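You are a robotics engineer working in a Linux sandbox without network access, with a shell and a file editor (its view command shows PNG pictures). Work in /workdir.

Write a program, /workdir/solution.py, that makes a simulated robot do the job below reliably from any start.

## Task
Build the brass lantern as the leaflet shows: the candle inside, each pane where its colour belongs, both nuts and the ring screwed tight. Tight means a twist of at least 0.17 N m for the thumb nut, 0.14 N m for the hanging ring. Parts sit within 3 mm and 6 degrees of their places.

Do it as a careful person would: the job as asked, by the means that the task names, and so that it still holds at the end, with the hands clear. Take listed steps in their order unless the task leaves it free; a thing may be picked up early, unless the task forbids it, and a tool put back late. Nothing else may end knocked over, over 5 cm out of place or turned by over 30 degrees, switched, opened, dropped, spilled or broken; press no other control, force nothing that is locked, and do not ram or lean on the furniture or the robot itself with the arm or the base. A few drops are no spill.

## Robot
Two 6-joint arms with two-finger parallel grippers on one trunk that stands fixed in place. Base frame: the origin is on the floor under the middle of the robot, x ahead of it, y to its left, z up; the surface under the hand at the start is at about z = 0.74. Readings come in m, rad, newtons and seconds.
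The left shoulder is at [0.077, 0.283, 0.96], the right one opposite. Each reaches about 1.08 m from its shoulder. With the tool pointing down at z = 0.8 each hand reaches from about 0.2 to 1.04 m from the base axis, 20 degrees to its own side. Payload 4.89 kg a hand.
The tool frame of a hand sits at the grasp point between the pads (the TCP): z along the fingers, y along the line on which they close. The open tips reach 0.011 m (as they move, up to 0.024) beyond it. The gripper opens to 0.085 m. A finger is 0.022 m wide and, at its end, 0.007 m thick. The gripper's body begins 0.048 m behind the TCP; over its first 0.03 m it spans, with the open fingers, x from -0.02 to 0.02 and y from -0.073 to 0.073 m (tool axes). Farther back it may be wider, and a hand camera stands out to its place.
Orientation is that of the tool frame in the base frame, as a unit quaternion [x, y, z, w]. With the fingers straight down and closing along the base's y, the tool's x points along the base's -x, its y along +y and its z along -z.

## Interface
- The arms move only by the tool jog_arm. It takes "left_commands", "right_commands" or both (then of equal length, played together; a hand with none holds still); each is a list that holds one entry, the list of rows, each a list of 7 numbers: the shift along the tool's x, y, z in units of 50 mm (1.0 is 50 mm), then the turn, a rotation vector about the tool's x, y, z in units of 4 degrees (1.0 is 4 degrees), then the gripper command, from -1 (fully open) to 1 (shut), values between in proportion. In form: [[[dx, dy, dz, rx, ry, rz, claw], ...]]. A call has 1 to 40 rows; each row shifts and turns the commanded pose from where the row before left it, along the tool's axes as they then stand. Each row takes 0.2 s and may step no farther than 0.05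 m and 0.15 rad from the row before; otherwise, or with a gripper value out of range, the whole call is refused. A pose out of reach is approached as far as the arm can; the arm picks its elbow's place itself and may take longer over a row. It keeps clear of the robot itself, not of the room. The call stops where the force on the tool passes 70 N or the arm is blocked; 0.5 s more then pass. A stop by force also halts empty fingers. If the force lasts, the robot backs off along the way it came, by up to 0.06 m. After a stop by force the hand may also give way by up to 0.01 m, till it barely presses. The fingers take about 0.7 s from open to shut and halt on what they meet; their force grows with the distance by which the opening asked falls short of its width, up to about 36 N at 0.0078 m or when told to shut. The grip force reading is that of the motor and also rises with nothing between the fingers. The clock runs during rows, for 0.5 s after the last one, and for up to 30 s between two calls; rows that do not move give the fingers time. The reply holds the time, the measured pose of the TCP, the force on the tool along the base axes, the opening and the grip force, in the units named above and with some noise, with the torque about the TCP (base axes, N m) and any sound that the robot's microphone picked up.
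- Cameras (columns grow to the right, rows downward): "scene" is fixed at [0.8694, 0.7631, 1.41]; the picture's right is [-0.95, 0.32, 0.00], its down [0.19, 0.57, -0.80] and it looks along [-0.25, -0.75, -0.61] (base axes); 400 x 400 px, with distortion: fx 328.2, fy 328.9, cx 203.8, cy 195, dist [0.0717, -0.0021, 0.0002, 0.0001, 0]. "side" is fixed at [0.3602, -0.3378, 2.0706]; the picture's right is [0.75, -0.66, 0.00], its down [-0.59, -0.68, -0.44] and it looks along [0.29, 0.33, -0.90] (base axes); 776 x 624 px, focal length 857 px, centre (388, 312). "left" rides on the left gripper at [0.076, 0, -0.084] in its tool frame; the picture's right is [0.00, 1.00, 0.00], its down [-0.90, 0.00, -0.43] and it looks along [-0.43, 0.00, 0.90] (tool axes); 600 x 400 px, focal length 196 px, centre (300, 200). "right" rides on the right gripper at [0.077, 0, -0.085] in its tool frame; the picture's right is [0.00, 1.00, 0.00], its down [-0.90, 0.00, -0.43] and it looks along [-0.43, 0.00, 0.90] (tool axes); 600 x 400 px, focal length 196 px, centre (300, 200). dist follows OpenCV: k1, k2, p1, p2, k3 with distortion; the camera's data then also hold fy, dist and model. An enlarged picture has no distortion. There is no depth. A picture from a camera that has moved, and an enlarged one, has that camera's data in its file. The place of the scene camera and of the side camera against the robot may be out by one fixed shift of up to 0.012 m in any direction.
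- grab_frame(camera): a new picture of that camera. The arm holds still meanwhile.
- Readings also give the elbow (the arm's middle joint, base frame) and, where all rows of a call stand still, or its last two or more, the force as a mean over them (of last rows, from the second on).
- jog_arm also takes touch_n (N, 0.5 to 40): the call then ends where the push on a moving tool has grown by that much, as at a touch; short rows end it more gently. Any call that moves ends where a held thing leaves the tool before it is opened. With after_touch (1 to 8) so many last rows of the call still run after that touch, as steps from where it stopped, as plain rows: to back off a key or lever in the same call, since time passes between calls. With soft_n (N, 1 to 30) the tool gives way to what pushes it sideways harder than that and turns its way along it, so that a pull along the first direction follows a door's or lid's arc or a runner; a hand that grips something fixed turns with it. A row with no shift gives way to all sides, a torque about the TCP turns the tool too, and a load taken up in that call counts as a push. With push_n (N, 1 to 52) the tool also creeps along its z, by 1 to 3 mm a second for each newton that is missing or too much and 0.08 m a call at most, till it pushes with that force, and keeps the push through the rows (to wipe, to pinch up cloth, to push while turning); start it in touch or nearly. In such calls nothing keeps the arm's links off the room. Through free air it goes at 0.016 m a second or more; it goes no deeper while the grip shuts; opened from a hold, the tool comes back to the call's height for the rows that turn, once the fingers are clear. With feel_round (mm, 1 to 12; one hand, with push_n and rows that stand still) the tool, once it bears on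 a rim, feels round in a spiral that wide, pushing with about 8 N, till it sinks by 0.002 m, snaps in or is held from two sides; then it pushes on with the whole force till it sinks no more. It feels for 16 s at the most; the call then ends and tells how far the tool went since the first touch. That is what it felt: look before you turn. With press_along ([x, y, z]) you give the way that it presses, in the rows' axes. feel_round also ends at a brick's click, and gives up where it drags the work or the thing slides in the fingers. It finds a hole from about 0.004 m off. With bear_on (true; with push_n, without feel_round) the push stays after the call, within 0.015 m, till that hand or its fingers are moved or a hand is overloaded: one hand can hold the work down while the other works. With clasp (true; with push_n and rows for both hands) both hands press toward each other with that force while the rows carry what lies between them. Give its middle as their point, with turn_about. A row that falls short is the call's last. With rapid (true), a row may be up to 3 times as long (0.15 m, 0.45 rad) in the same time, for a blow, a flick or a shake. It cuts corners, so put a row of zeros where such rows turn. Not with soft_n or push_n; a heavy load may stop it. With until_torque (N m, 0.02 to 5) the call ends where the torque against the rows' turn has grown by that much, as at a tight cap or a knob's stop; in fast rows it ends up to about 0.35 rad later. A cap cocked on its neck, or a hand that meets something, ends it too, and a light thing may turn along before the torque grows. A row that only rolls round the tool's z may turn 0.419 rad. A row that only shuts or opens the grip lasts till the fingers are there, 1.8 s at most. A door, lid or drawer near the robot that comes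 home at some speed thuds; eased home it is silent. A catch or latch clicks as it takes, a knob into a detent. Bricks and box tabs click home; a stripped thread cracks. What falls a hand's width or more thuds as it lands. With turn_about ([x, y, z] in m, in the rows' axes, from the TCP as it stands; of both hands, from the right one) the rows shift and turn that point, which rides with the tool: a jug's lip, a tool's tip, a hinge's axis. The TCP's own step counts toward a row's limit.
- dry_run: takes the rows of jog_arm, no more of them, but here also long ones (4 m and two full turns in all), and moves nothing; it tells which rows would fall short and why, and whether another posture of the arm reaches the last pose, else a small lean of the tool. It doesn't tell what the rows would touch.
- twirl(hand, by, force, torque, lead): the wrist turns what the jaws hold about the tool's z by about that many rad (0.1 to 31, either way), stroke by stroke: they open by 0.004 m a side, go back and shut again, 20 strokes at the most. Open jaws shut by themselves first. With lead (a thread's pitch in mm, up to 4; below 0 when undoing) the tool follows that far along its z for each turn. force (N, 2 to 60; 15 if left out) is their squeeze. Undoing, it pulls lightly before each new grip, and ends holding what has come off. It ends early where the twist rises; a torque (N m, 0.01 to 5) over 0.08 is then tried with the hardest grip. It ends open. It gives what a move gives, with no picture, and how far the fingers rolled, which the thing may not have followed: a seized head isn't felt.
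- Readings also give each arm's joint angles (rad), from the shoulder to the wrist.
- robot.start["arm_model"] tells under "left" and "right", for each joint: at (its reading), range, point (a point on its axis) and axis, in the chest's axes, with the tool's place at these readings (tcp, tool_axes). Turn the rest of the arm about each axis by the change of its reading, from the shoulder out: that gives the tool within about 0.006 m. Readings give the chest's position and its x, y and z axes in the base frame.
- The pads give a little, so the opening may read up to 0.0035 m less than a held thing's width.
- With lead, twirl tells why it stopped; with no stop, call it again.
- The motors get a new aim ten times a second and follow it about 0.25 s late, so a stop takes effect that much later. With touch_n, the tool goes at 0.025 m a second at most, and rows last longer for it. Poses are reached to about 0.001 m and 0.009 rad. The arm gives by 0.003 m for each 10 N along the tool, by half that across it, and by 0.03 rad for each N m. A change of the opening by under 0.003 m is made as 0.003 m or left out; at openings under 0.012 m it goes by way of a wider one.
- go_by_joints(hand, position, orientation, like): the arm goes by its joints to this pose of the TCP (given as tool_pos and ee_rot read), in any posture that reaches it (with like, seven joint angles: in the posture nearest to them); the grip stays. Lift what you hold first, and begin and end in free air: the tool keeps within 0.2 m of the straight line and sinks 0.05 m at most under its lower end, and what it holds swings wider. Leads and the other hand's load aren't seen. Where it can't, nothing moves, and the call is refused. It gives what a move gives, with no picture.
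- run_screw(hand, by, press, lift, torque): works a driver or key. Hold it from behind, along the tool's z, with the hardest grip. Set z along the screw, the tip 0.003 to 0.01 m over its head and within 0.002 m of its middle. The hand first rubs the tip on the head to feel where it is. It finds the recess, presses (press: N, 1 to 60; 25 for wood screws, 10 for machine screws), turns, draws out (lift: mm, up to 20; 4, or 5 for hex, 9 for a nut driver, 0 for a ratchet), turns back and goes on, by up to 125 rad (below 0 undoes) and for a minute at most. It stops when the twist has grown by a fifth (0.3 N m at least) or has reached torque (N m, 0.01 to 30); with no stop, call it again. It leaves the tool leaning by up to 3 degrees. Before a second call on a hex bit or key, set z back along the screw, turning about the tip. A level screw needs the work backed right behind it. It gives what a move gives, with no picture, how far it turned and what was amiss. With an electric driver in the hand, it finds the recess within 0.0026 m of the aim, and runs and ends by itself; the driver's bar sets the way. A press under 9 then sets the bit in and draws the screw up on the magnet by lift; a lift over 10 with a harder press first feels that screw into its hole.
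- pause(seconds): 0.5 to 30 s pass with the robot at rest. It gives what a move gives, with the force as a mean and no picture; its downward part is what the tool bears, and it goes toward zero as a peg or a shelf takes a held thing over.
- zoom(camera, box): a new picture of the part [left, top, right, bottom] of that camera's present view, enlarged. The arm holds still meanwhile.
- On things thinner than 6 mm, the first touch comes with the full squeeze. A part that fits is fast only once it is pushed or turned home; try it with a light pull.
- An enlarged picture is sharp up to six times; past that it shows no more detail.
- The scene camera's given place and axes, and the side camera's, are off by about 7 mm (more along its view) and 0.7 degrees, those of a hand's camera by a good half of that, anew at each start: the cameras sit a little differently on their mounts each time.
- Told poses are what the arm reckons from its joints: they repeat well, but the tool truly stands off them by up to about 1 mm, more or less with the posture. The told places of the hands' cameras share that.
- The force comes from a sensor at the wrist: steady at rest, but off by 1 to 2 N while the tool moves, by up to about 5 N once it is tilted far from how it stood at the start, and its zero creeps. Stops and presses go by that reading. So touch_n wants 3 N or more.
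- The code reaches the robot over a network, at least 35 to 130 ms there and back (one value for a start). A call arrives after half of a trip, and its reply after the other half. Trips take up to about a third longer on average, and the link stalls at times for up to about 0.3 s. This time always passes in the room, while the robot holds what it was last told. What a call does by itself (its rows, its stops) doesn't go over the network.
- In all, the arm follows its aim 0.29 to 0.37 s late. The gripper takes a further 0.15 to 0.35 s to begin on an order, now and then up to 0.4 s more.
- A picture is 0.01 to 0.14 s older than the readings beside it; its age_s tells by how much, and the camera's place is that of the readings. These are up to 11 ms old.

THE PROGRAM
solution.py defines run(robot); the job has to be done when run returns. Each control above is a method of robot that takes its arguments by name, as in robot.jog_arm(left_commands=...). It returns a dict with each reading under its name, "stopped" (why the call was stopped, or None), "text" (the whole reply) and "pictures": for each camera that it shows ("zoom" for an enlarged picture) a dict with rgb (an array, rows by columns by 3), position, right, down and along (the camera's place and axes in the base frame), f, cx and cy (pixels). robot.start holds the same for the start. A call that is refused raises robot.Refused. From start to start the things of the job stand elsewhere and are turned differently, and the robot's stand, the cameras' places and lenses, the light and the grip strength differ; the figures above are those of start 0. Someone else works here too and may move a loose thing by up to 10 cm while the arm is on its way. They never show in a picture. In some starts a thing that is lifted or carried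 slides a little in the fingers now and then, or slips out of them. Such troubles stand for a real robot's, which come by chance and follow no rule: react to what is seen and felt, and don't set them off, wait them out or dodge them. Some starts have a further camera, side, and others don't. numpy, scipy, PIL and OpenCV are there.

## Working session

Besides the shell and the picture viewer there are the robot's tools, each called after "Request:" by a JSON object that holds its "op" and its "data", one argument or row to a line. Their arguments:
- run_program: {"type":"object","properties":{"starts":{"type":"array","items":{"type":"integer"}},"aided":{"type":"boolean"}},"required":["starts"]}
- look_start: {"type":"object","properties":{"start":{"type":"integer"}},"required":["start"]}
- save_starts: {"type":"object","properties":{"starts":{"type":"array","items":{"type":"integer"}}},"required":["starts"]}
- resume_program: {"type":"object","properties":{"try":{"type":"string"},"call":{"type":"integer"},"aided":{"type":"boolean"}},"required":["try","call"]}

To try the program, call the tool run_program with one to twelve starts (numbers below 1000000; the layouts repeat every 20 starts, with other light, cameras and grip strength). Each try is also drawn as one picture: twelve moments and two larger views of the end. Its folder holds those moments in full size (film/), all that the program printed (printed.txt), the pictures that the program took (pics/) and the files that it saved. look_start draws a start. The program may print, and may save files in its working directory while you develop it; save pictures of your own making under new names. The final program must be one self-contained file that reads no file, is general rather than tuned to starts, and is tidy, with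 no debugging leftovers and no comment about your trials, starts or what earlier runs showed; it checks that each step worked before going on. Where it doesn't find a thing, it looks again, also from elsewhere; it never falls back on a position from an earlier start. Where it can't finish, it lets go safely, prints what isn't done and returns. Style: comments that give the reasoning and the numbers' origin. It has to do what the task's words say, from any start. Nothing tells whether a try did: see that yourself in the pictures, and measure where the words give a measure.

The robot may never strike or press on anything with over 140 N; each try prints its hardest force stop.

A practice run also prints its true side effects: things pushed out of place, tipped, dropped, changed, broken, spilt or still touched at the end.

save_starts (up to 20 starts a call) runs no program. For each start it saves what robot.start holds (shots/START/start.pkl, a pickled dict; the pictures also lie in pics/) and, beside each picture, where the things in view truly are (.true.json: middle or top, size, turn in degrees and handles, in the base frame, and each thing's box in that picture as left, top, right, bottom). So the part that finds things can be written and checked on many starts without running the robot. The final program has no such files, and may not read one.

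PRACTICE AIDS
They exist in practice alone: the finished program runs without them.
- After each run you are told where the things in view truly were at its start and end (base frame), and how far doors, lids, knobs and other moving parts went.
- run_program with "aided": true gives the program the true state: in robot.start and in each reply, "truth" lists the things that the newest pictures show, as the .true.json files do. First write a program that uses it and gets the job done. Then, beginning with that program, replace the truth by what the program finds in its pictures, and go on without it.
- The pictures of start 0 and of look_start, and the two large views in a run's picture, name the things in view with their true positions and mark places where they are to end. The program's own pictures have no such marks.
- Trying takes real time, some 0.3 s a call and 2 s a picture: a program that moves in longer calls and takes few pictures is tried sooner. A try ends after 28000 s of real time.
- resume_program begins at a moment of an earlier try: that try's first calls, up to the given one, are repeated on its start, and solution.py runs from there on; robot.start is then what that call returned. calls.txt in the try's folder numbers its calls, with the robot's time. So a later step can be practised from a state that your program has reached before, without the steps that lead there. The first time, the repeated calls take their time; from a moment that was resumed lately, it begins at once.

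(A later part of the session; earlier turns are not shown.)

```bash
cd /workdir; n=$(grep -n 'TWIST' runs/013_start32/log.txt | sed -n 3p | cut -d: -f1); sed -n "$((n-12)),$((n+75))p" runs/013_start32/log.txt | cut -c1-170 | sed 's/R F=.*//'; grep -n 'TROUBLE\|^SEEN.*nut\|^LANTERN' runs/013_start3[28]/log.txt | cut -c1-200
```

```text
    [303] jog_arm l 19  t=671.3 p=[686.7 123.7 918.2] F=[0.  0.  0.5] T=[-0.01  0.   -0.01] w=35.5 q7=2.381
    [304] jog_arm l 1  t=672.6 p=[686.6 123.6 918.3] F=[-0.8 -0.6  1.1] T=[ 0.    0.04 -0.02] w=25.0 q7=2.377
    [305] jog_arm l 19 {'until_torque': 0.1} t=677.9 p=[687.6 127.6 917.9] F=[1.7 8.3 1.8] T=[ 0.13 -0.01 -0.01] w=25.0 q7=-2.601
    [306] jog_arm l 1  t=679.9 p=[687.6 127.4 918. ] F=[ 0.6 -0.1  0.8] T=[-0.01  0.07  0.  ] w=35.5 q7=-2.602
    [307] jog_arm l 19  t=684.5 p=[686.4 122.9 918.1] F=[0.5 0.2 0.5] T=[-0.03  0.06 -0.01] w=35.8 q7=2.382
    [308] jog_arm l 1  t=685.8 p=[686.8 123.2 918.3] F=[1.7 1.4 0.8] T=[ 0.01 -0.04  0.  ] w=25.0 q7=2.382
    [309] jog_arm l 19 {'until_torque': 0.1} t=690.1 p=[686.7 129.4 918. ] F=[-0.4  1.8  0.8] T=[ 0.09  0.04 -0.03] w=25.0 q7=-0.155 STOP stopped in row 11 (left hand): t
    [310] jog_arm l 1  t=691.0 p=[687.7 129.2 918.1] F=[ 0.2 10.1  2.3] T=[0.33 0.03 0.1 ] w=25.0 q7=-0.211
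    [311] pause L F=[0.3 9.8 2.1] Tz=0.05  
    [312] pause L F=[0.4 9.9 1.9] Tz=0.05  
    [313] pause L F=[0.5 9.6 1.8] Tz=0.06  
    [314] pause L F=[0.7 9.6 1.9] Tz=0.06  
TWIST 0.048 22.09
    [315] jog_arm l 1  t=696.4 p=[688.4 128.7 918.5] F=[1.7 9.  0.9] T=[ 0.33 -0.07  0.12] w=25.0 q7=-0.278
    [316] pause L F=[1.1 9.1 1. ] Tz=0.11  
    [317] pause L F=[0.8 8.9 0.9] Tz=0.09  
    [318] pause L F=[1.  9.2 0.8] Tz=0.09  
    [319] pause L F=[0.8 9.  0.8] Tz=0.08  
TWIST 0.085 22.02
    [320] jog_arm l 1  t=701.8 p=[688.4 128.3 918.7] F=[0.3 9.6 0.8] T=[ 0.24 -0.22  0.14] w=25.0 q7=-0.349
    [321] pause L F=[0.9 9.3 1.3] Tz=0.09  
    [322] pause L F=[0.7 9.2 1.1] Tz=0.08  
    [323] pause L F=[0.6 9.2 1.1] Tz=0.08  
    [324] pause L F=[0.6 9.2 1. ] Tz=0.07  
TWIST 0.073 21.95
    [325] jog_arm l 1  t=707.1 p=[688.2 128.4 918.6] F=[2.1 8.1 0.6] T=[ 0.15 -0.03  0.16] w=25.0 q7=-0.421
    [326] pause L F=[1.5 9.  1.1] Tz=0.08  
    [327] pause L F=[1.1 8.9 1.5] Tz=0.08  
    [328] pause L F=[1.2 8.8 1.3] Tz=0.08  
    [329] pause L F=[1.2 8.6 1.1] Tz=0.07  
TWIST 0.07 21.88
    [330] jog_arm l 1  t=712.4 p=[688.2 128.2 918.6] F=[1.9 7.3 0.5] T=[ 0.3  -0.15  0.19] w=25.0 q7=-0.485
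    [331] pause L F=[1.6 7.9 0.7] Tz=0.12  
    [332] pause L F=[1.7 7.7 0.7] Tz=0.09  
    [333] pause L F=[1.6 7.4 0.7] Tz=0.08  
    [334] pause L F=[1.5 7.4 0.8] Tz=0.08  
TWIST 0.085 21.81
    [335] jog_arm l 1  t=717.6 p=[688.3 128.2 918.6] F=[1.5 8.9 1.7] T=[ 0.2  -0.07  0.29] w=25.0 q7=-0.555
    [336] pause L F=[1.5 9.4 2. ] Tz=0.24  
    [337] pause L F=[0.3 9.4 2.1] Tz=0.18  
    [338] pause L F=[-0.3  9.4  1.6] Tz=0.04  
    [339] pause L F=[-0.2  9.2  2.1] Tz=0.16  
TWIST 0.148 21.74
    [340] jog_arm l 1  t=723.0 p=[688.6 127.9 918.2] F=[3.4 6.3 0.7] T=[ 0.29 -0.15  0.3 ] w=25.0 q7=-0.625
    [341] pause L F=[2.9 6.8 1.1] Tz=0.15  
    [342] pause L F=[2.4 7.1 0.7] Tz=0.12  
    [343] pause L F=[2.5 6.8 0.7] Tz=0.13  
    [344] pause L F=[2.1 6.9 0.7] Tz=0.11  
TWIST 0.12 21.67
    [345] jog_arm l 1  t=728.3 p=[688.7 127.9 917.9] F=[2.7 6.9 0.6] T=[ 0.19 -0.14  0.28] w=25.0 q7=-0.696
    [346] pause L F=[2.8 7.  0.4] Tz=0.17  
    [347] pause L F=[2.3 7.  0.6] Tz=0.13  
    [348] pause L F=[2.1 7.  0.6] Tz=0.11  
    [349] pause L F=[2.1 7.2 0.7] Tz=0.1  
TWIST 0.12 21.6
    [350] jog_arm l 1  t=733.6 p=[688.9 127.4 918.1] F=[3.1 6.1 1. ] T=[ 0.15 -0.15  0.26] w=25.0 q7=-0.768
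    [351] pause L F=[3.2 6.4 0.8] Tz=0.15  
    [352] pause L F=[2.2 6.5 0.9] Tz=0.1  
    [353] pause L F=[2.4 6.7 0.8] Tz=0.13  
    [354] pause L F=[2.  6.7 0.5] Tz=0.15  
TWIST 0.125 21.53
    [355] jog_arm l 1  t=738.9 p=[688.8 126.9 918. ] F=[4.1 4.2 0.4] T=[ 0.16 -0.16  0.28] w=25.0 q7=-0.834
    [356] pause L F=[3.5 4.2 0.8] Tz=0.2  
    [357] pause L F=[3.2 4.2 0.7] Tz=0.14  
    [358] pause L F=[3.6 4.3 0.7] Tz=0.11  
    [359] pause L F=[3.6 4.2 0.6] Tz=0.09  
TWIST 0.128 21.46
    [360] jog_arm l 1  t=744.2 p=[688.6 127.4 918.1] F=[3.4 5.5 0.4] T=[ 0.1  -0.16  0.36] w=25.0 q7=-0.906
    [361] pause L F=[4.1 5.1 0.5] Tz=0.23  
    [362] pause L F=[3.6 5.2 0.4] Tz=0.16  
    [363] pause L F=[3.5 5.  0.8] Tz=0.13  
    [364] pause L F=[3.7 5.  0.6] Tz=0.12  
TWIST 0.152 21.39
    [365] jog_arm l 1  t=749.5 p=[688.8 126.9 918.1] F=[3.4 3.4 0.2] T=[ 0.19 -0.14  0.35] w=25.0 q7=-0.974
    [366] pause L F=[4.6 3.7 0.5] Tz=0.18  
    [367] pause L F=[3.  3.7 0.5] Tz=0.14  
    [368] pause L F=[3.9 3.8 0.6] Tz=0.13  
    [369] pause L F=[2.9 3.8 0.3] Tz=0.11  
TWIST 0.132 21.32
    [370] jog_arm l 1  t=754.8 p=[688.6 127.1 918.1] F=[4.  4.8 0.8] T=[ 0.07 -0.1   0.34] w=25.0 q7=-1.042
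    [371] pause L F=[3.7 4.6 0.8] Tz=0.2  
    [372] pause L F=[3.8 4.8 0.8] Tz=0.15  
    [373] pause L F=[3.9 4.9 1.1] Tz=0.14  
    [374] pause L F=[3.6 4.6 0.9] Tz=0.12  
TWIST 0.145 21.25
    [375] jog_arm l 1  t=760.1 p=[688.8 126.6 918. ] F=[4.7 2.6 0.9] T=[ 0.12 -0.07  0.23] w=25.0 q7=-1.117
    [376] pause L F=[3.6 3.7 0.9] Tz=0.17  
    [377] pause L F=[3.8 3.6 0.9] Tz=0.13  
runs/013_start32/log.txt:120:TROUBLE the red pane can't be lined up
runs/013_start32/log.txt:130:LANTERN 0.8414665936682962 [-0.57  0.8  -0.  ] [ 0.   -0.   -0.05]
runs/013_start32/log.txt:323:SEEN 111_seen_nut nut q 0.83  moved [-0.05 -0.01  0.03] [-0. -0. -0.]
runs/013_start32/log.txt:2285:TROUBLE the nut turns without getting tight
runs/013_start32/log.txt:2301:LANTERN 0.866948652061525 [-0.08  4.63 -0.  ] [ 0.   -0.   -3.72]
runs/013_start32/log.txt:3309:SEEN 124_seen_nut nut q 0.66  moved [-0.01 -0.   -0.2 ] [-0. -0. -0.]
runs/013_start32/log.txt:3337:SEEN 135_seen_nut nut q 0.52  moved [-0.01  0.    0.28] [ 0. -0. -0.]
runs/013_start32/log.txt:5280:TROUBLE the nut turns without getting tight
runs/013_start32/log.txt:5297:LANTERN 0.8706509635277907 [ 0.82 -5.96  0.  ] [ 0.   -0.   -4.51]
runs/013_start32/log.txt:10457:TROUBLE the nut turns without getting tight
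runs/013_start32/log.txt:10473:LANTERN 0.8227021239524772 [ -2.31 -15.89   0.  ] [  0.    -0.   -11.58]
runs/013_start38/log.txt:336:SEEN 126_seen_nut nut q 0.5  moved [-0.02  0.03  0.89] [ 0.  0. -0.]
runs/013_start38/log.txt:2251:TROUBLE the nut turns without getting tight
runs/013_start38/log.txt:2267:LANTERN 0.8702559127274971 [-1.26 -4.58  0.  ] [ 0.   -0.   -3.33]
runs/013_start38/log.txt:7435:TROUBLE the nut turns without getting tight
runs/013_start38/log.txt:7451:LANTERN 0.8309561532773392 [ -3.43 -13.14   0.  ] [ 0.   -0.   -9.13]
runs/013_start38/log.txt:12622:TROUBLE the nut turns without getting tight
runs/013_start38/log.txt:12638:LANTERN 0.8134568222336703 [ -3.27 -14.16   0.  ] [ 0.   -0.   -9.61]
```

```bash
cd /workdir; sed -n '300,362p' runs/013_start32/log.txt | cut -c1-170 | sed 's/R F=.*//'; head -c 600 runs/013_start32/calls.txt; du -sh runs
```

```text
    [243] jog_arm l 15 {'touch_n': 4} t=532.9 p=[571.7 143.3 775.8] F=[ 0.1 -0.4  0.9] T=[ 0.04 -0.01  0.  ] w=42.2 q7=0.002
    [244] jog_arm l 1  t=534.8 p=[571.7 143.3 775.9] F=[-0.2 -0.5  1. ] T=[ 0.06 -0.04  0.  ] w=25.0 q7=0.002
    [245] jog_arm l 4  t=536.3 p=[570.9 143.1 800.5] F=[ 0.  -0.2 -0.8] T=[ 0.02 -0.01 -0.01] w=25.0 q7=0.002
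    [246] jog_arm l 10  t=539.0 p=[ 571.9  144.  1059.8] F=[-0.4 -0.9 -0.1] T=[ 0.12 -0.06 -0.01] w=25.0 q7=0.0
    [247] jog_arm l 12  t=542.4 p=[ 688.1  127.3 1006.3] F=[ 0.1 -0.1  0.3] T=[0. 0. 0.] w=25.0 q7=-1.033
    [248] jog_arm r 1  t=544.3 p=[ 452.6 -520.8 1059.6] F=[-0.1  0.   0.3] T=[ 0.01 -0.01 -0.02] w=85.1 q7=-0.595
    [249] jog_arm r 14  t=547.9 p=[ 553.4   -2.2 1099.3] F=[-0.7 -1.1 -0.9] T=[ 0.23 -0.12 -0.02] w=85.1 q7=-0.307
    [250] jog_arm l 19 {'touch_n': 4} t=552.4 p=[688.1 126.9 928.1] F=[ 0.1 -0.3  0.2] T=[0.02 0.01 0.01] w=25.0 q7=-1.033
OWN 102_own_frame frame q 0.95  moved [-0.67  0.12 -0.  ] [ 0.   -0.   -0.24]
SIDE 103_side_frame frame q 0.89  moved [ 0.92 -0.82 -0.22] [ 0.03 -0.07 -0.01]
HELD 104_held_nut nut q 0.65 [0.62, 0.68] moved [-0.17  0.09 -0.47] [ 0.04  0.21 -0.02]
MISS [-0.53  0.62 -0.73] [-0.03  0.25  0.28]
    [253] jog_arm l 4  t=555.4 p=[687.5 127.1 928. ] F=[-0.3 -0.6  0.4] T=[ 0.07 -0.06 -0.01] w=25.0 q7=-1.042
OWN 106_own_frame frame q 0.94  moved [0.11 0.1  0.  ] [ 0.   -0.    0.17]
SIDE 107_side_frame frame q 0.88  moved [ 0.94 -0.89 -0.2 ] [ 0.02 -0.08 -0.03]
HELD 108_held_nut nut q 0.62 [0.57, 0.57] moved [ 0.08 -0.07 -0.22] [0.11 0.04 0.01]
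MISS [-0.04  0.39 -0.63] [ 0.22 -0.   -0.22]
    [256] jog_arm l 1  t=557.7 p=[687.5 126.2 928. ] F=[ 0.  -0.2  0.1] T=[ 0.01  0.   -0.01] w=25.0 q7=-1.031
    [257] jog_arm l 8 {'touch_n': 5} t=560.1 p=[687.4 126.5 918.8] F=[ 0.1 -0.4  0.7] T=[0.05 0.   0.  ] w=25.0 q7=-1.031 STOP stopped in row 8 (left hand): the force on 
TOUCH 5.3
    [258] jog_arm l 1  t=561.4 p=[687.4 126.5 918.8] F=[ 0.2 -0.2  0.9] T=[0.02 0.02 0.01] w=35.5 q7=-1.031
    [259] jog_arm l 7  t=563.5 p=[ 687.2  126.9 1060. ] F=[-0.1 -0.5  0.2] T=[ 0.06 -0.02 -0.01] w=35.5 q7=-1.033
SIDE 110_side_frame frame q 0.89  moved [ 1.03 -0.7  -0.24] [ 0.02 -0.07 -0.02]
SEEN 111_seen_nut nut q 0.83  moved [-0.05 -0.01  0.03] [-0. -0. -0.]
    [261] jog_arm r 14  t=570.2 p=[ 450.1 -520.6 1060.3] F=[-0.2 -0.4 -0.1] T=[ 0.06 -0.01 -0.01] w=85.1 q7=-0.592
    [262] jog_arm l 13  t=573.5 p=[687.1 127.  968.2] F=[-0.1 -0.6  0.5] T=[ 0.08 -0.01 -0.01] w=35.5 q7=0.005
LOCATE 112_locate_frame frame q 0.89  moved [-0.39  0.01 -0.  ] [ 0.   -0.    0.44]
    [264] jog_arm l 21  t=579.6 p=[687.1 127.1 968.1] F=[0.1 0.  0.3] T=[-0.01  0.    0.  ] w=35.5 q7=2.623
    [265] jog_arm l 14 {'touch_n': 4} t=583.1 p=[687.6 127.  917.2] F=[ 0.3 -0.4  0.8] T=[0.03 0.03 0.  ] w=35.5 q7=2.623
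    [266] pause L F=[ 0.4 -0.5  0.8] Tz=0.01  
    [267] pause L F=[ 0.5 -0.4  0.7] Tz=0.01  
    [268] pause L F=[ 0.1 -0.5  0.6] Tz=0.0  
    [269] pause L F=[ 0.2 -0.4  0.6] Tz=0.01  
    [270] jog_arm l 1  t=589.2 p=[687.4 126.8 917.3] F=[-0.4 -0.6  1. ] T=[-0.02  0.05 -0.01] w=25.0 q7=2.632
    [271] jog_arm l 1  t=590.2 p=[687.4 126.8 917.3] F=[-0.8 -0.4  0.9] T=[ 0.03 -0.05  0.02] w=25.0 q7=2.56
    [272] pause L F=[-0.6 -0.5  0.8] Tz=0.03  
    [273] pause L F=[-0.5 -0.3  0.8] Tz=0.02  
    [274] pause L F=[-0.6 -0.3  1. ] Tz=0.02  
    [275] pause L F=[-0.4 -0.6  1.2] Tz=0.03  
TWIST 0.018 59.69
    [276] jog_arm l 1  t=595.5 p=[687.4 126.8 917.3] F=[-0.1 -0.4  1. ] T=[0.06 0.02 0.02] w=25.0 q7=2.489
    [277] pause L F=[ 0.1 -0.9  0.7] Tz=0.02  
    [278] pause L F=[-0.1 -0.4  1. ] Tz=0.02  
    [279] pause L F=[-0.2 -0.4  1. ] Tz=0.02  
    [280] pause L F=[ 0.5 -0.4  0.8] Tz=0.02  
TWIST 0.012 59.62
    [281] jog_arm l 20 {'until_torque': 0.1} t=604.6 p=[687.4 127.1 916.6] F=[0.8 2.6 0.9] T=[0.03 0.   0.02] w=25.0 q7=-2.604
    [282] jog_arm l 1  t=606.1 p=[687.4 126.3 916.6] F=[-0.1 -0.1  0.6] T=[ 0.   -0.02 -0.01] w=35.5 q7=-2.602
    [283] jog_arm l 19  t=610.7 p=[687.5 126.6 918.2] F=[0.  0.  0.7] T=[0.   0.01 0.  ] w=35.5 q7=2.377
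    [284] jog_arm l 1  t=612.0 p=[687.3 126.5 918.6] F=[-0.4 -0.5  0.5] T=[ 0.02  0.   -0.01] w=25.0 q7=2.379
    [285] jog_arm l 19 {'until_torque': 0.1} t=616.6 p=[687.6 127.1 917.8] F=[0.7 3.1 1.2] T=[ 0.02 -0.06  0.02] w=25.0 q7=-2.601
    [286] jog_arm l 1  t=617.9 p=[687.3 126.2 917.8] F=[0.  0.  0.5] T=[-0.02 -0.02  0.  ] w=35.5 q7=-2.604
    [287] jog_arm l 19  t=622.5 p=[687.2 126.1 918. ] F=[-0.2 -0.2  0.7] T=[ 0.01 -0.03  0.  ] w=35.5 q7=2.379
    [288] jog_arm l 1  t=624.0 p=[687.4 126.3 918.2] F=[0.9 0.5 0.9] T=[ 0.05 -0.04  0.  ] w=25.0 q7=2.377
    [289] jog_arm l 19 {'until_torque': 0.1} t=628.5 p=[687.7 127.1 917.2] F=[0.4 2.8 0.9] T=[ 0.   -0.07  0.02] w=25.0 q7=-2.601
    [290] jog_arm l 1  t=629.6 p=[687.6 126.  917.5] F=[ 0.  -0.1  0.3] T=[ 0.01  0.   -0.01] w=35.5 q7=-2.601
    [291] jog_arm l 19  t=634.1 p=[686.7 125.9 918.3] F=[ 0.  -0.1  0.2] T=[0.01 0.   0.  ] w=35.5 q7=2.377
    [292] jog_arm l 1  t=635.4 p=[687.1 126.3 918.7] F=[2.1 1.7 0.8] T=[ 0.03 -0.01  0.01] w=25.0 q7=2.381
    [293] jog_arm l 19 {'until_torque': 0.1} t=640.0 p=[687.3 127.2 917.8] F=[0.6 2.9 3.2] T=[ 0.02 -0.02  0.01] w=25.0 q7=-2.597
    [294] jog_arm l 1  t=641.7 p=[687.4 127.3 917.8] F=[ 0.  -0.3  0.3] T=[ 0.04 -0.01 -0.01] w=35.5 q7=-2.599
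    [295] jog_arm l 19  t=646.2 p=[686.1 125.6 918. ] F=[ 0.2 -0.5  0.9] T=[ 0.06  0.03 -0.01] w=35.5 q7=2.382
    [296] jog_arm l 1  t=647.5 p=[686.8 126.2 918.4] F=[2.1 1.6 1.1] T=[ 0.06 -0.04  0.01] w=25.0 q7=2.382
    [297] jog_arm l 19 {'until_torque': 0.1} t=652.0 p=[687.  126.9 917.6] F=[1.5 4.1 0.5] T=[ 0.21 -0.09  0.02] w=25.0 q7=-2.592
1 2.5 s jog_arm
2 4.0 s jog_arm
3 6.2 s jog_arm
4 9.1 s jog_arm
5 11.0 s jog_arm
6 11.1 s grab_frame
7 13.5 s jog_arm
8 13.6 s grab_frame
9 16.1 s jog_arm
10 16.2 s grab_frame
11 18.1 s jog_arm
12 18.3 s grab_frame
13 21.2 s jog_arm
14 23.4 s jog_arm
15 23.5 s grab_frame
16 25.8 s jog_arm
17 25.9 s grab_frame
18 28.4 s jog_arm
19 28.6 s grab_frame
20 30.7 s jog_arm
21 30.8 s grab_frame
22 34.0 s jog_arm
23 41.8 s jog_arm
24 41.9 s zoom
25 45.1 s jog_arm
26 45.2 s zoom
27 48.3 s jog_arm
28 48.4 s zoom
29 52.5 s jog_arm
30 59.6 s jog_arm
31 59.7 s zoom
32 62.8 s jog_arm
33 62.9 s zoom
34 66.1 s 1.8G	runs
```

```bash
cd /workdir; for s in 32 38 28; do echo == $s; grep -v '^    \[' runs/013_start$s/log.txt | grep -v '^TWIST\|^SIDE\|^OWN\|^SPOT\|^PANE\|>>' | cut -c1-130 | head -100 | sed 's/_[a-z]*_[a-z]* / /'; done
```

```text
== 32
CALIBRATED right 0.20329717182226564 [-3.96  1.32  4.04] [-0.14  0.53  0.27]
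CALIBRATED left 0.30331269240725967 [ 4.71  0.92 -4.16] [ 0.11 -0.2  -0.1 ]
FOUND frame [689.83  46.59]; roof [ 563.46 -214.67]; rack [ 706.16 -261.42]; rack [781.11 324.  ]; green pane [ 719.86 -335.16]; b
PLAN candle 0 2.4 left
LOCATE 009 candle q 0.92  moved [0.67 0.13 0.  ] [ 0.  0. -0.]
HELD 012 candle q 0.88 [0.89, 0.87] moved [-0.09  0.34  0.78] [ 0.49 -0.19 -0.07]
MISS [ 0.01 -0.11  0.33] [ 0.49 -0.34 -0.03]
TOUCH 1.0
SEEN 015 candle q 0.91  moved [-0.11 -0.1  -0.22] [ 0. -0.  0.]
PLAN red pane 0 1.8 left
LOCATE 016 red pane q 0.91  moved [-0.03 -0.4   0.  ] [ 0.02 -0.   -1.37]
HELD 019 pane q 0.84 [0.77, 0.94] moved [-0.11  0.25  0.99] [ 0.12 -0.07 -0.37]
MISS [ 0.03 -0.02  0.77] [ 0.22 -0.15 -0.22]
TOUCH 0.7
SEEN 022 pane q 0.68  moved [-0.03  0.01  0.18] [-0. -0. -0.]
PLAN red pane 0 1.8 right
LOCATE 023 red pane q 0.86  moved [ 0.05 -0.39  0.  ] [0.07 0.   0.43]
HELD 026 pane q 0.84 [0.78, 0.93] moved [ 1.03  1.1  -0.23] [ 0.5  -0.35 -1.18]
MISS [ 1.56  1.6  -0.62] [ 0.56 -0.28 -1.32]
HELD 030 pane q 0.72 [0.59, 0.93] moved [-0.04  2.05 -1.77] [ 0.98  0.02 -0.91]
MISS [ 0.21  2.15 -1.89] [ 0.89 -0.1  -0.78]
HELD 034 pane q 0.82 [0.75, 0.94] moved [-0.06 -2.82  2.38] [-1.44  0.02  0.8 ]
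MISS [-0.3  -3.06  2.33] [-1.55  0.11  0.71]
HELD 038 pane q 0.8 [0.75, 0.87] moved [-0.21 -0.34  0.3 ] [0.01 0.11 1.1 ]
MISS [ 0.23 -0.3  -0.  ] [ 0.03 -0.03  1.05]
TROUBLE the red pane can't be lined up
LANTERN 0.8414665936682962 [-0.57  0.8  -0.  ] [ 0.   -0.   -0.05]
HELD 046 pane q 0.75 [0.68, 0.87] moved [-0.04  1.79 -1.53] [ 0.91  0.08 -1.07]
MISS [ 1.12  2.01 -1.35] [ 0.97  0.02 -1.12]
HELD 050 pane q 0.81 [0.76, 0.9] moved [ 0.31 -1.72  1.25] [-0.95 -0.18  0.75]
MISS [ 0.21 -1.57  1.63] [-0.96 -0.08  0.75]
HELD 054 pane q 0.83 [0.78, 0.91] moved [ 0.02 -0.04  0.3 ] [0.09 0.08 0.6 ]
MISS [-0.01 -0.07  0.18] [0.02 0.05 0.66]
TOUCH -0.1
SEEN 057 pane q 0.67  moved [ 0.02  0.   -0.34] [-0. -0. -0.]
PLAN green pane 1 1.9 left
LOCATE 058 green pane q 0.85  moved [ 0.09 -0.29  0.  ] [ 0.19 -0.   -0.33]
HELD 061 pane q 0.81 [0.76, 0.91] moved [0.15 0.29 0.85] [ 0.1   0.01 -0.45]
MISS [-0.47  0.59  0.69] [ 0.13  0.   -0.34]
TOUCH 0.3
SEEN 064 pane q 0.76  moved [-0.    0.04  2.32] [ 0. -0. -0.]
PLAN green pane 0 2.3 right
LOCATE 065 green pane q 0.88  moved [-0.01 -1.41  0.  ] [0.03 0.   1.26]
HELD 068 pane q 0.82 [0.83, 0.8] moved [ 0.45 -0.03  0.49] [ 0.09 -0.23  0.19]
MISS [ 0.56 -0.22  0.4 ] [ 0.18 -0.12  0.08]
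TOUCH 0.3
SEEN 071 pane q 0.74  moved [-0.03  0.05  0.88] [0. 0. 0.]
PLAN blue pane 1 1.7 left
LOCATE 072 blue pane q 0.79  moved [-0.    0.41  0.  ] [ 0.18 -0.   -0.31]
HELD 075 pane q 0.76 [0.69, 0.87] moved [0.25 0.27 1.02] [ 0.14 -0.08 -0.44]
MISS [0.39 0.83 0.56] [ 0.14 -0.1  -0.37]
HELD 079 pane q 0.76 [0.7, 0.85] moved [-0.03 -0.04  0.19] [-0.   -0.01 -0.02]
MISS [ 0.02 -0.02  0.16] [ 0.07 -0.07 -0.18]
TOUCH 0.6
SEEN 082 pane q 0.47  moved [ 0.03 -0.   -0.01] [-0. -0. -0.]
PLAN blue pane 0 1.9 right
LOCATE 083 blue pane q 0.92  moved [-0.63 -0.59 -0.  ] [ 0.07 -0.    0.19]
HELD 086 pane q 0.77 [0.81, 0.71] moved [1.59 0.02 0.79] [ 0.17 -0.22  0.14]
MISS [1.52 0.49 0.5 ] [ 0.05 -0.19 -0.1 ]
HELD 090 pane q 0.72 [0.68, 0.79] moved [ 0.29 -0.09  0.34] [ 0.14 -0.02 -0.27]
MISS [0.06 0.09 0.09] [ 0.12 -0.1  -0.26]
TOUCH 0.5
SEEN 093 pane q 0.55  moved [-0.01 -0.01 -0.67] [-0. -0.  0.]
PLAN roof 0 0.5 right
LOCATE 094 frame q 0.85  moved [-0.15 -0.08  0.  ] [ 0.    0.   -0.05]
LOCATE 095 roof q 0.97  moved [-0.02 -0.6  -0.  ] [ 0.    0.   -0.15]
HELD 097 roof q 0.87 [0.91, 0.8] moved [ 0.23 -0.05  0.15] [-0.2  -0.13 -0.07]
MISS [ 0.58  0.2  -0.17] [-0.15 -0.09 -0.08]
TOUCH -0.2
SEEN 100 roof q 0.83  moved [-0.08 -0.11 -0.07] [ 0. -0.  0.]
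PLAN nut 0 0.7 left
LOCATE 101 nut q 0.89  moved [ 0.49 -0.01 -0.  ] [-0.  0. -0.]
HELD 104 nut q 0.65 [0.62, 0.68] moved [-0.17  0.09 -0.47] [ 0.04  0.21 -0.02]
MISS [-0.53  0.62 -0.73] [-0.03  0.25  0.28]
HELD 108 nut q 0.62 [0.57, 0.57] moved [ 0.08 -0.07 -0.22] [0.11 0.04 0.01]
MISS [-0.04  0.39 -0.63] [ 0.22 -0.   -0.22]
TOUCH 5.3
SEEN 111 nut q 0.83  moved [-0.05 -0.01  0.03] [-0. -0. -0.]
LOCATE 112 frame q 0.89  moved [-0.39  0.01 -0.  ] [ 0.   -0.    0.44]
TROUBLE the nut turns without getting tight
LANTERN 0.866948652061525 [-0.08  4.63 -0.  ] [ 0.   -0.   -3.72]
FOUND frame [685.26  45.59]; candle [685.26  45.59]; red pane [661.31  89.76]; red pane [709.22   1.42]; green pane [735.49  44.25
LOCATE 121 frame q 0.9  moved [-0.3 -0.2 -0. ] [ 0.   -0.    0.08]
LOCATE 122 frame q 0.92  moved [-0.65  2.06 -0.  ] [ 0.   -0.   -2.04]
SEEN 124 nut q 0.66  moved [-0.01 -0.   -0.2 ] [-0. -0. -0.]
PLAN nut 0 1.0 left
LOCATE 125 nut q 0.88  moved [ 0.31 -0.25 -0.  ] [-0.  0. -0.]
HELD 128 nut q 0.7 [0.68, 0.78] moved [ 0.48  0.02 -0.03] [0.12 0.02 0.01]
MISS [0.82 0.39 0.02] [ 0.12  0.03 -0.07]
HELD 132 nut q 0.66 [0.66, 0.64] moved [-0.04  0.03  0.07] [-0.05 -0.03  0.02]
MISS [ 0.52  0.55 -0.03] [ 0.01 -0.02  0.25]
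TOUCH 5.8
SEEN 135 nut q 0.52  moved [-0.01  0.    0.28] [ 0. -0. -0.]
LOCATE 136 frame q 0.88  moved [ 0.54 -0.23  0.  ] [ 0.    0.   -0.29]
TROUBLE the nut turns without getting tight
LANTERN 0.8706509635277907 [ 0.82 -5.96  0.  ] [ 0.   -0.   -4.51]
FOUND frame [689.63  46.01]; candle [689.63  46.01]; red pane [671.06  92.7 ]; red pane [708.2   -0.69]; green pane [739.36  38.74
LOCATE 145 frame q 0.9  moved [ 0.62 -0.51  0.  ] [ 0.    0.   -0.24]
TROUBLE the nut turns without getting tight
LANTERN 0.8227021239524772 [ -2.31 -15.89   0.  ] [  0.    -0.   -11.58]
== 38
CALIBRATED right 0.346378922349344 [ 0.48  0.75 -2.06] [-0.   -0.16 -0.05]
CALIBRATED left 0.23016816881699367 [ 4.34 -3.25  9.36] [0.16 0.07 0.01]
FOUND frame [797.48  44.22]; roof [ 632.35 -215.66]; rack [ 826.53 -224.39]; rack [839.58 263.82]; green pane [ 830.88 -299.27]; b
PLAN candle 0 2.1 left
LOCATE 009 candle q 0.92  moved [1.88 0.2  0.  ] [ 0. -0. -0.]
HELD 012 candle q 0.87 [0.87, 0.88] moved [-0.52 -0.08  1.14] [-0.14 -0.32 -0.03]
MISS [-0.44  0.06  0.7 ] [-0.11 -0.32 -0.03]
TOUCH 1.1
SEEN 015 candle q 0.91  moved [-0.14 -0.01  0.31] [ 0. -0. -0.]
PLAN red pane 1 2.3 right
LOCATE 016 red pane q 0.84  moved [-3.19 -1.15  0.  ] [ 0.08 -0.   -1.31]
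HELD 019 pane q 0.69 [0.69, 0.7] moved [ 2.67 -0.05  1.46] [ 0.05 -0.11 -0.53]
MISS [ 3.71 -0.46  0.76] [ 0.04 -0.17 -1.16]
HELD 023 pane q 0.74 [0.73, 0.77] moved [ 0.87 -0.56 -0.36] [-0.2  -0.42 -0.18]
MISS [ 1.11 -0.57 -0.58] [-0.17 -0.53 -0.12]
HELD 027 pane q 0.71 [0.67, 0.78] moved [-0.04  0.39  0.45] [ 0.26  0.1  -0.19]
MISS [0.03 0.3  0.36] [ 0.23  0.02 -0.22]
TOUCH 1.1
SEEN 030 pane q 0.58  moved [-0.02 -0.03 -0.2 ] [ 0. -0.  0.]
PLAN red pane 0 2.7 left
LOCATE 031 red pane q 0.81  moved [-0.01 -1.61 -0.  ] [ 0.21 -0.    0.16]
HELD 034 pane q 0.79 [0.74, 0.87] moved [-0.32 -0.05  1.02] [-0.01  0.06 -0.6 ]
MISS [ 0.93 -0.26  0.37] [-0.06 -0.11  0.08]
HELD 038 pane q 0.81 [0.79, 0.85] moved [-0.08 -0.02  0.17] [-0.06  0.06 -0.21]
MISS [-0.25  0.27 -0.22] [-0.05  0.18 -0.17]
TOUCH 1.2
SEEN 041 pane q 0.59  moved [-0.02 -0.02  0.26] [-0.  0. -0.]
PLAN green pane 0 1.7 left
LOCATE 042 green pane q 0.89  moved [-0.59 -1.75  0.  ] [-0.01 -0.    0.73]
HELD 045 pane q 0.74 [0.71, 0.79] moved [1.52 0.03 1.21] [ 0.02 -0.52 -0.39]
MISS [1.9  0.26 1.  ] [ 0.11 -0.44 -0.19]
HELD 049 pane q 0.74 [0.73, 0.78] moved [-0.18  0.19  0.71] [-0.07  0.21 -0.93]
MISS [-0.1   0.06  0.5 ] [-0.05  0.22 -0.78]
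HELD 053 pane q 0.77 [0.8, 0.72] moved [ 1.31  0.   -0.56] [-0.03 -0.84 -0.33]
MISS [ 1.39  0.03 -0.51] [ 0.03 -0.96 -0.39]
HELD 057 pane q 0.77 [0.77, 0.78] moved [-0.54 -0.03  0.33] [-0.06  0.29 -0.08]
MISS [-0.24  0.04  0.17] [-0.17  0.22 -0.  ]
TOUCH 1.5
SEEN 060 pane q 0.45  moved [-0.01  0.01  0.14] [0. 0. 0.]
PLAN green pane 0 2.2 right
LOCATE 061 green pane q 0.88  moved [-0.43  1.68  0.  ] [ 0.67 -0.    0.19]
HELD 064 pane q 0.82 [0.76, 0.95] moved [2.2  0.52 0.15] [ 0.31 -0.09 -0.15]
MISS [ 3.07  1.8  -0.01] [ 0.14 -0.08 -0.61]
HELD 068 pane q 0.78 [0.73, 0.88] moved [-0.29 -0.47  0.24] [-0.4   0.14 -0.09]
MISS [-0.14 -0.84 -0.05] [-0.42  0.11 -0.37]
HELD 072 pane q 0.8 [0.76, 0.91] moved [0.37 0.35 0.08] [ 0.24 -0.27 -0.19]
MISS [ 0.62  0.6  -0.26] [ 0.35 -0.36 -0.1 ]
HELD 076 pane q 0.74 [0.66, 0.91] moved [-0.31 -0.69  0.34] [-0.46  0.21 -0.  ]
MISS [-0.21 -0.26  0.24] [-0.32  0.21 -0.05]
TOUCH 0.3
SEEN 079 pane q 0.62  moved [-0.09 -0.    0.2 ] [-0.  0. -0.]
PLAN blue pane 0 1.9 left
LOCATE 080 blue pane q 0.91  moved [-0.45 -2.03 -0.  ] [ 0.12 -0.    0.08]
HELD 083 pane q 0.78 [0.74, 0.85] moved [ 0.56 -0.01  1.02] [ 0.12 -0.06 -0.31]
MISS [-0.05 -1.07  0.92] [ 0.02 -0.05  0.01]
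HELD 087 pane q 0.78 [0.74, 0.86] moved [ 1.83 -0.07 -0.28] [-0.05 -1.21 -0.23]
MISS [ 1.77 -0.05 -0.4 ] [-0.08 -1.24 -0.33]
HELD 091 pane q 0.75 [0.71, 0.82] moved [-0.61 -0.1  -0.09] [-0.15  0.27 -0.12]
MISS [-0.47  0.16  0.03] [-0.06  0.18 -0.03]
TOUCH 0.6
SEEN 094 pane q 0.69  moved [ 0.03 -0.03 -0.18] [-0. -0.  0.]
PLAN blue pane 0 4.2 right
LOCATE 095 blue pane q 0.82  moved [0.5  1.59 0.  ] [ 1.05  0.   -1.05]
HELD 098 pane q 0.73 [0.7, 0.79] moved [-0.43 -0.04  0.2 ] [ 0.04 -0.32  0.05]
MISS [-2.12 -1.05  0.06] [-0.06 -0.25 -0.52]
HELD 102 pane q 0.75 [0.72, 0.81] moved [0.31 0.51 0.83] [ 0.27 -0.13 -0.01]
MISS [0.02 0.05 0.7 ] [ 0.18 -0.22 -0.11]
TOUCH 0.5
SEEN 105 pane q 0.68  moved [ 0.03 -0.01  0.12] [-0. -0. -0.]
PLAN roof 0 1.4 right
LOCATE 106 frame q 0.9  moved [ 0.19 -0.05  0.  ] [-0.    0.    0.03]
LOCATE 107 roof q 0.96  moved [ 1.63 -1.   -0.  ] [ 0.    0.   -0.32]
HELD 109 roof q 0.77 [0.86, 0.66] moved [ 0.56  0.13 -0.88] [ 0.13 -0.46 -0.11]
MISS [ 0.96  0.07 -1.17] [ 0.13 -0.28 -0.17]
HELD 112 roof q 0.78 [0.86, 0.66] moved [-0.05 -0.03  0.03] [ 0.    0.06 -0.03]
MISS [ 0.25 -0.06 -0.24] [ 0.06 -0.   -0.14]
TOUCH 0.0
SEEN 115 roof q 0.71  moved [-0.41 -0.28 -0.2 ] [-0.  0. -0.]
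PLAN nut 1 0.5 left
LOCATE 116 nut q 0.87  moved [ 2.4  -0.69  0.  ] [0. 0. 0.]
HELD 119 nut q 0.52 [0.56, 0.41] moved [ 0.44 -0.05 -0.51] [-0.06  0.18 -0.  ]
MISS [-1.36  1.19 -0.61] [-0.1   0.15 -0.43]
HELD 123 nut q 0.55 [0.61, 0.32] moved [-0.25  0.    0.45] [ 0.01 -0.1  -0.02]
MISS [-0.68 -0.07  0.3 ] [-0.07 -0.04 -0.34]
TOUCH 9.6
PUSHED 5.6
SEEN 126 nut q 0.5  moved [-0.02  0.03  0.89] [ 0.  0. -0.]
LOCATE 127 frame q 0.92  moved [-1.45 -0.73 -0.  ] [ 0.    0.   -1.06]
TROUBLE the nut turns without getting tight
LANTERN 0.8702559127274971 [-1.26 -4.58  0.  ] [ 0.   -0.   -3.33]
FOUND frame [796.06  39.16]; candle [796.06  39.16]; red pane [750.18  18.67]; red pane [841.94  59.66]; green pane [801.24  89.14
LOCATE 136 frame q 0.94  moved [ 1.03 -0.55  0.  ] [ 0.    0.   -0.29]
TROUBLE the nut turns without getting tight
LANTERN 0.8309561532773392 [ -3.43 -13.14   0.  ] [ 0.   -0.   -9.13]
FOUND frame [792.2   25.82]; candle [792.2   25.82]; red pane [743.58  13.11]; red pane [840.81  38.53]; green pane [805.49  74.28
LOCATE 145 frame q 0.95  moved [ 0.97 -0.93  0.  ] [ 0.   -0.   -0.57]
TROUBLE the nut turns without getting tight
LANTERN 0.8134568222336703 [ -3.27 -14.16   0.  ] [ 0.   -0.   -9.61]
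FOUND frame [785.85  11.94]; candle [785.85  11.94]; red pane [735.75   8.02]; red pane [835.95  15.86]; green pane [807.51  57.28
== 28
CALIBRATED right 0.20832515646671804 [-2.03  0.46  1.15] [-0.43 -0.08 -0.03]
CALIBRATED left 0.20899667357101834 [-3.68  0.31  3.28] [0.   0.28 0.15]
FOUND frame [746.69  15.22]; roof [ 737.64 -244.47]; rack [893.44 274.91]; rack [ 923.37 -144.94]; blue pane [867.11 204.69]; red 
PLAN candle 0 2.1 left
LOCATE 009 candle q 0.92  moved [ 0.35 -0.52  0.  ] [-0.  0.  0.]
HELD 012 candle q 0.9 [0.91, 0.86] moved [-0.1  -0.05  0.93] [ 0.06 -0.24  0.06]
MISS [ 0.09 -0.27  0.19] [-0.   -0.33  0.12]
TOUCH 0.8
SEEN 015 candle q 0.93  moved [ 0.    0.01 -0.02] [-0.  0.  0.]
PLAN red pane 0 1.6 left
LOCATE 016 red pane q 0.88  moved [-0.34 -0.52  0.  ] [ 0.05  0.   -0.89]
HELD 019 pane q 0.74 [0.68, 0.86] moved [-0.02  0.01  1.39] [-0.03 -0.14  0.3 ]
MISS [ 0.34 -0.11  0.95] [ 0.01 -0.12  0.27]
TOUCH 0.2
SEEN 022 pane q 0.54  moved [0.01 0.   0.14] [ 0.  0. -0.]
PLAN red pane 0 6.6 right
LOCATE 023 red pane q 0.56  moved [-1.31 -1.7  -0.  ] [-0.79  0.    0.63]
HELD 026 pane q 0.78 [0.79, 0.77] moved [ 0.98 -0.33  1.19] [-0.03 -0.14  0.24]
MISS [0.17 0.71 0.52] [-0.04 -0.14  0.41]
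TOUCH 0.6
SEEN 029 pane q 0.7  moved [0.01 0.01 0.05] [0. 0. 0.]
PLAN green pane 0 1.7 left
LOCATE 030 green pane q 0.92  moved [-0.42  0.5   0.  ] [ 0.08 -0.    0.41]
HELD 033 pane q 0.79 [0.72, 0.89] moved [-0.25 -0.04 -4.38] [-0.06 -0.1   0.38]
MISS [ 0.01  0.81 -4.83] [-0.09 -0.09  0.41]
HELD 037 pane q 0.84 [0.81, 0.9] moved [ 0.16  0.03 -0.41] [ 0.   -0.03  0.  ]
MISS [ 0.02 -0.02 -0.63] [-0.06 -0.07 -0.03]
TOUCH 1.0
SEEN 040 pane q 0.73  moved [0.02 0.01 0.66] [ 0.  0. -0.]
PLAN green pane 0 2.8 right
LOCATE 041 green pane q 0.93  moved [-0.12 -0.29 -0.  ] [-0.01 -0.    0.67]
HELD 044 pane q 0.84 [0.83, 0.87] moved [0.45 0.5  0.38] [ 0.26 -0.06 -0.51]
MISS [ 0.07  1.9  -0.04] [ 0.37 -0.02 -0.6 ]
HELD 048 pane q 0.81 [0.81, 0.81] moved [ 0.   -0.9   0.71] [-0.35 -0.01  0.65]
MISS [ 0.08 -0.77  0.56] [-0.35  0.07  0.52]
TOUCH 0.7
SEEN 051 pane q 0.61  moved [-0.03 -0.   -0.12] [ 0. -0.  0.]
PLAN blue pane 0 1.9 left
LOCATE 052 blue pane q 0.89  moved [-0.31 -0.55  0.  ] [-0.06  0.   -0.91]
HELD 055 pane q 0.8 [0.81, 0.78] moved [-0.52 -0.16  0.36] [-0.15 -0.1   0.11]
MISS [-1.83 -0.98  0.04] [-0.13 -0.1  -0.01]
HELD 059 pane q 0.75 [0.78, 0.72] moved [ 0.13  0.02 -0.03] [-0.01 -0.19  0.14]
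MISS [ 0.   -0.05  0.04] [-0.08 -0.25  0.11]
TOUCH 2.7
PUSHED 2.7
HELD 063 pane q 0.78 [0.81, 0.73] moved [-0.07 -0.03 -0.11] [-0.04 -0.29  0.04]
MISS [-0.8   0.4  -0.22] [-0.   -0.26  0.16]
HELD 067 pane q 0.79 [0.8, 0.78] moved [-0.3   0.1   0.05] [0.05 0.2  0.18]
MISS [-0.04 -0.15 -0.16] [0.03 0.18 0.28]
TOUCH 2.9
PUSHED 2.9
HELD 071 pane q 0.79 [0.83, 0.72] moved [ 0.67 -0.11  0.07] [-0.07 -0.34 -0.03]
MISS [-0.21  0.14 -0.17] [-0.07 -0.21 -0.14]
TOUCH 2.9
PUSHED 2.9
TROUBLE the blue pane does not go in
LANTERN 0.7640039571371463 [-0.19  1.09 -0.  ] [ 0.    0.   -0.38]
HELD 079 pane q 0.75 [0.76, 0.74] moved [ 0.14  0.5  -5.96] [ 0.32 -0.23 -0.14]
MISS [-0.83 -0.52 -5.97] [ 0.4  -0.25 -0.63]
HELD 083 pane q 0.75 [0.79, 0.7] moved [-0.59  0.11 -0.77] [ 0.05  0.44 -0.05]
MISS [-0.38 -0.16 -0.84] [ 0.18  0.57 -0.05]
TOUCH 2.6
PUSHED 2.6
HELD 087 pane q 0.81 [0.85, 0.75] moved [ 0.22 -0.26  0.36] [-0.15 -0.23  0.12]
MISS [-0.88 -0.27  0.16] [-0.09 -0.22  0.55]
HELD 091 pane q 0.8 [0.82, 0.76] moved [ 0.57 -0.12 -0.17] [-0.1  -0.2  -0.06]
MISS [ 0.84 -0.52 -0.29] [-0.17 -0.28 -0.05]
HELD 095 pane q 0.78 [0.83, 0.7] moved [-0.39 -0.08  0.13] [-0.01  0.12  0.  ]
MISS [-0.92  0.09  0.16] [ 0.01  0.26 -0.08]
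HELD 099 pane q 0.8 [0.85, 0.72] moved [ 0.2   0.02 -0.18] [-0.05 -0.    0.23]
MISS [ 0.27 -0.26 -0.26] [-0.2   0.1   0.19]
TOUCH 2.8
PUSHED 2.8
HELD 103 pane q 0.78 [0.82, 0.72] moved [-0.36 -0.28  0.15] [-0.12  0.11 -0.3 ]
MISS [ 0.2   0.82 -0.22] [ 0.1  -0.02 -0.61]
HELD 107 pane q 0.77 [0.8, 0.72] moved [ 0.28 -0.02 -0.14] [-0.04 -0.08  0.22]
MISS [ 0.64  0.45 -0.1 ] [-0.03 -0.07  0.13]
TOUCH 2.6
PUSHED 2.6
TROUBLE the blue pane does not go in
LANTERN 0.7684014442636825 [-0.05  0.89 -0.  ] [ 0.    0.   -0.42]
HELD 115 pane q 0.79 [0.82, 0.74] moved [-0.18  0.13 -2.4 ] [ 0.13 -0.08 -0.15]
MISS [-0.7  -0.9  -2.76] [ 0.02 -0.05 -0.42]
HELD 119 pane q 0.77 [0.82, 0.71] moved [-0.06  0.11 -0.27] [0.02 0.09 0.19]
MISS [ 0.5  -0.23 -0.38] [-0.03  0.08  0.29]
TOUCH 2.9
PUSHED 2.9
HELD 123 pane q 0.79 [0.83, 0.73] moved [ 0.24 -0.1   0.01] [-0.07 -0.14 -0.02]
MISS [ 0.47  0.14 -0.1 ] [-0.13 -0.07 -0.11]
TOUCH 2.7
PUSHED 2.8
HELD 127 pane q 0.78 [0.82, 0.72] moved [ 0.07 -0.13  0.12] [-0.07 -0.04  0.  ]
MISS [ 0.53  0.14 -0.31] [-0.15 -0.04 -0.12]
TOUCH 3.1
PUSHED 3.1
TROUBLE the blue pane does not go in
LANTERN 0.8061731814017029 [-0.1   1.08  0.  ] [ 0.   -0.   -0.27]
HELD 135 pane q 0.8 [0.82, 0.76] moved [-0.56  0.2  -0.18] [ 0.1   0.3  -0.01]
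MISS [-1.14 -0.69 -0.23] [ 0.3   0.42 -0.06]
HELD 139 pane q 0.79 [0.83, 0.73] moved [-0.15  0.01  0.04] [0.   0.34 0.02]
```

```bash
cd /workdir; cat tools/m.py; ls runs/013_start28 | grep '^0[56]'; python3 tools/m.py v/a.png 2 1 runs/013_start28/059_held_pane.jpg runs/013_start28/060_held_pane.jpg runs/013_start23/045_held_pane.jpg runs/013_start23/046_held_pane.jpg; grep -n -A12 'HELD 059' runs/013_start28/log.txt | cut -c1-200
```

```text
import sys,cv2,numpy as np
# usage: m.py out cols scale files...
out,cols,sc=sys.argv[1],int(sys.argv[2]),float(sys.argv[3])
ims=[]
for f in sys.argv[4:]:
    im=cv2.imread(f)
    if im is None: print('missing',f); continue
    if ims: 
        h,w=ims[0].shape[:2]; k=min(h/im.shape[0],w/im.shape[1]); im=cv2.resize(im,None,fx=k,fy=k,interpolation=cv2.INTER_AREA if k<1 else cv2.INTER_CUBIC); o=np.zeros((h,w,3),np.uint8); im=im[:h,:w]; o[:im.shape[0],:im.shape[1]]=im; im=o
    else: im=cv2.resize(im,None,fx=sc,fy=sc,interpolation=cv2.INTER_AREA if sc<1 else cv2.INTER_CUBIC)
    cv2.putText(im,f.split('/')[-1][:-4],(4,14),0,0.5,(0,255,255),1)
    ims.append(im)
while len(ims)%cols: ims.append(np.zeros_like(ims[0]))
cv2.imwrite(out,np.vstack([np.hstack(ims[i:i+cols]) for i in range(0,len(ims),cols)]))
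050_side_frame.jpg
050_side_frame.pkl
051_seen_pane.jpg
052_locate_pane.jpg
052_locate_pane.pkl
053_own_frame.jpg
053_own_frame.pkl
054_side_frame.jpg
054_side_frame.pkl
055_held_pane.jpg
056_held_pane.jpg
057_own_frame.jpg
057_own_frame.pkl
058_side_frame.jpg
058_side_frame.pkl
059_held_pane.jpg
060_held_pane.jpg
061_own_frame.jpg
061_own_frame.pkl
062_side_frame.jpg
062_side_frame.pkl
063_held_pane.jpg
064_held_pane.jpg
065_own_frame.jpg
065_own_frame.pkl
066_side_frame.jpg
066_side_frame.pkl
067_held_pane.jpg
068_held_pane.jpg
069_own_frame.jpg
069_own_frame.pkl
195:HELD 059_held_pane pane q 0.75 [0.78, 0.72] moved [ 0.13  0.02 -0.03] [-0.01 -0.19  0.14]
196-MISS [ 0.   -0.05  0.04] [-0.08 -0.25  0.11]
197-    [160] jog_arm l 1  t=349.6 p=[697.   21.3 984.9] F=[-0.9  0.8  0.7] T=[-0.16 -0.11  0.  ] w=3.9 q7=-1.309
198-    [161] jog_arm l 5 {'touch_n': 5} t=351.2 p=[697.1  21.  976.3] F=[-1.   0.9  0.6] T=[-0.11 -0.03  0.  ] w=3.9 q7=-1.309
199-    [162] jog_arm l 20 {'touch_n': 8} t=355.9 p=[697.4  21.4 880. ] F=[-1.2  0.6  0.6] T=[-0.11  0.    0.  ] w=3.9 q7=-1.311
200-    [163] jog_arm l 7 {'touch_n': 5} t=357.6 p=[697.7  21.4 874.3] F=[-0.7  0.4  1.5] T=[-0.11 -0.02 -0.02] w=3.9 q7=-1.312 STOP stopped in row 6 (left hand): the force on the tool changed by as m
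201-TOUCH 2.7
202-    [164] jog_arm l 4 {'touch_n': 10} t=359.1 p=[697.7  21.3 874.3] F=[-0.5  0.5  1.9] T=[-0.1   0.   -0.02] w=3.9 q7=-1.312 STOP stopped in row 4 (left hand): the force on the tool changed by as 
203-PUSHED 2.7
204-    [165] jog_arm l 14  t=362.5 p=[696.9  20.9 985.9] F=[-0.6  0.8  0.1] T=[-0.12 -0.06  0.  ] w=3.9 q7=-1.309
205-OWN 061_own_frame frame q 0.86  moved [0.02 0.13 0.  ] [ 0.    0.   -0.03]
206-SIDE 062_side_frame frame q 0.86  moved [0.31 0.91 0.13] [ 0.02 -0.01 -0.13]
207-HELD 063_held_pane pane q 0.78 [0.81, 0.73] moved [-0.07 -0.03 -0.11] [-0.04 -0.29  0.04]
```

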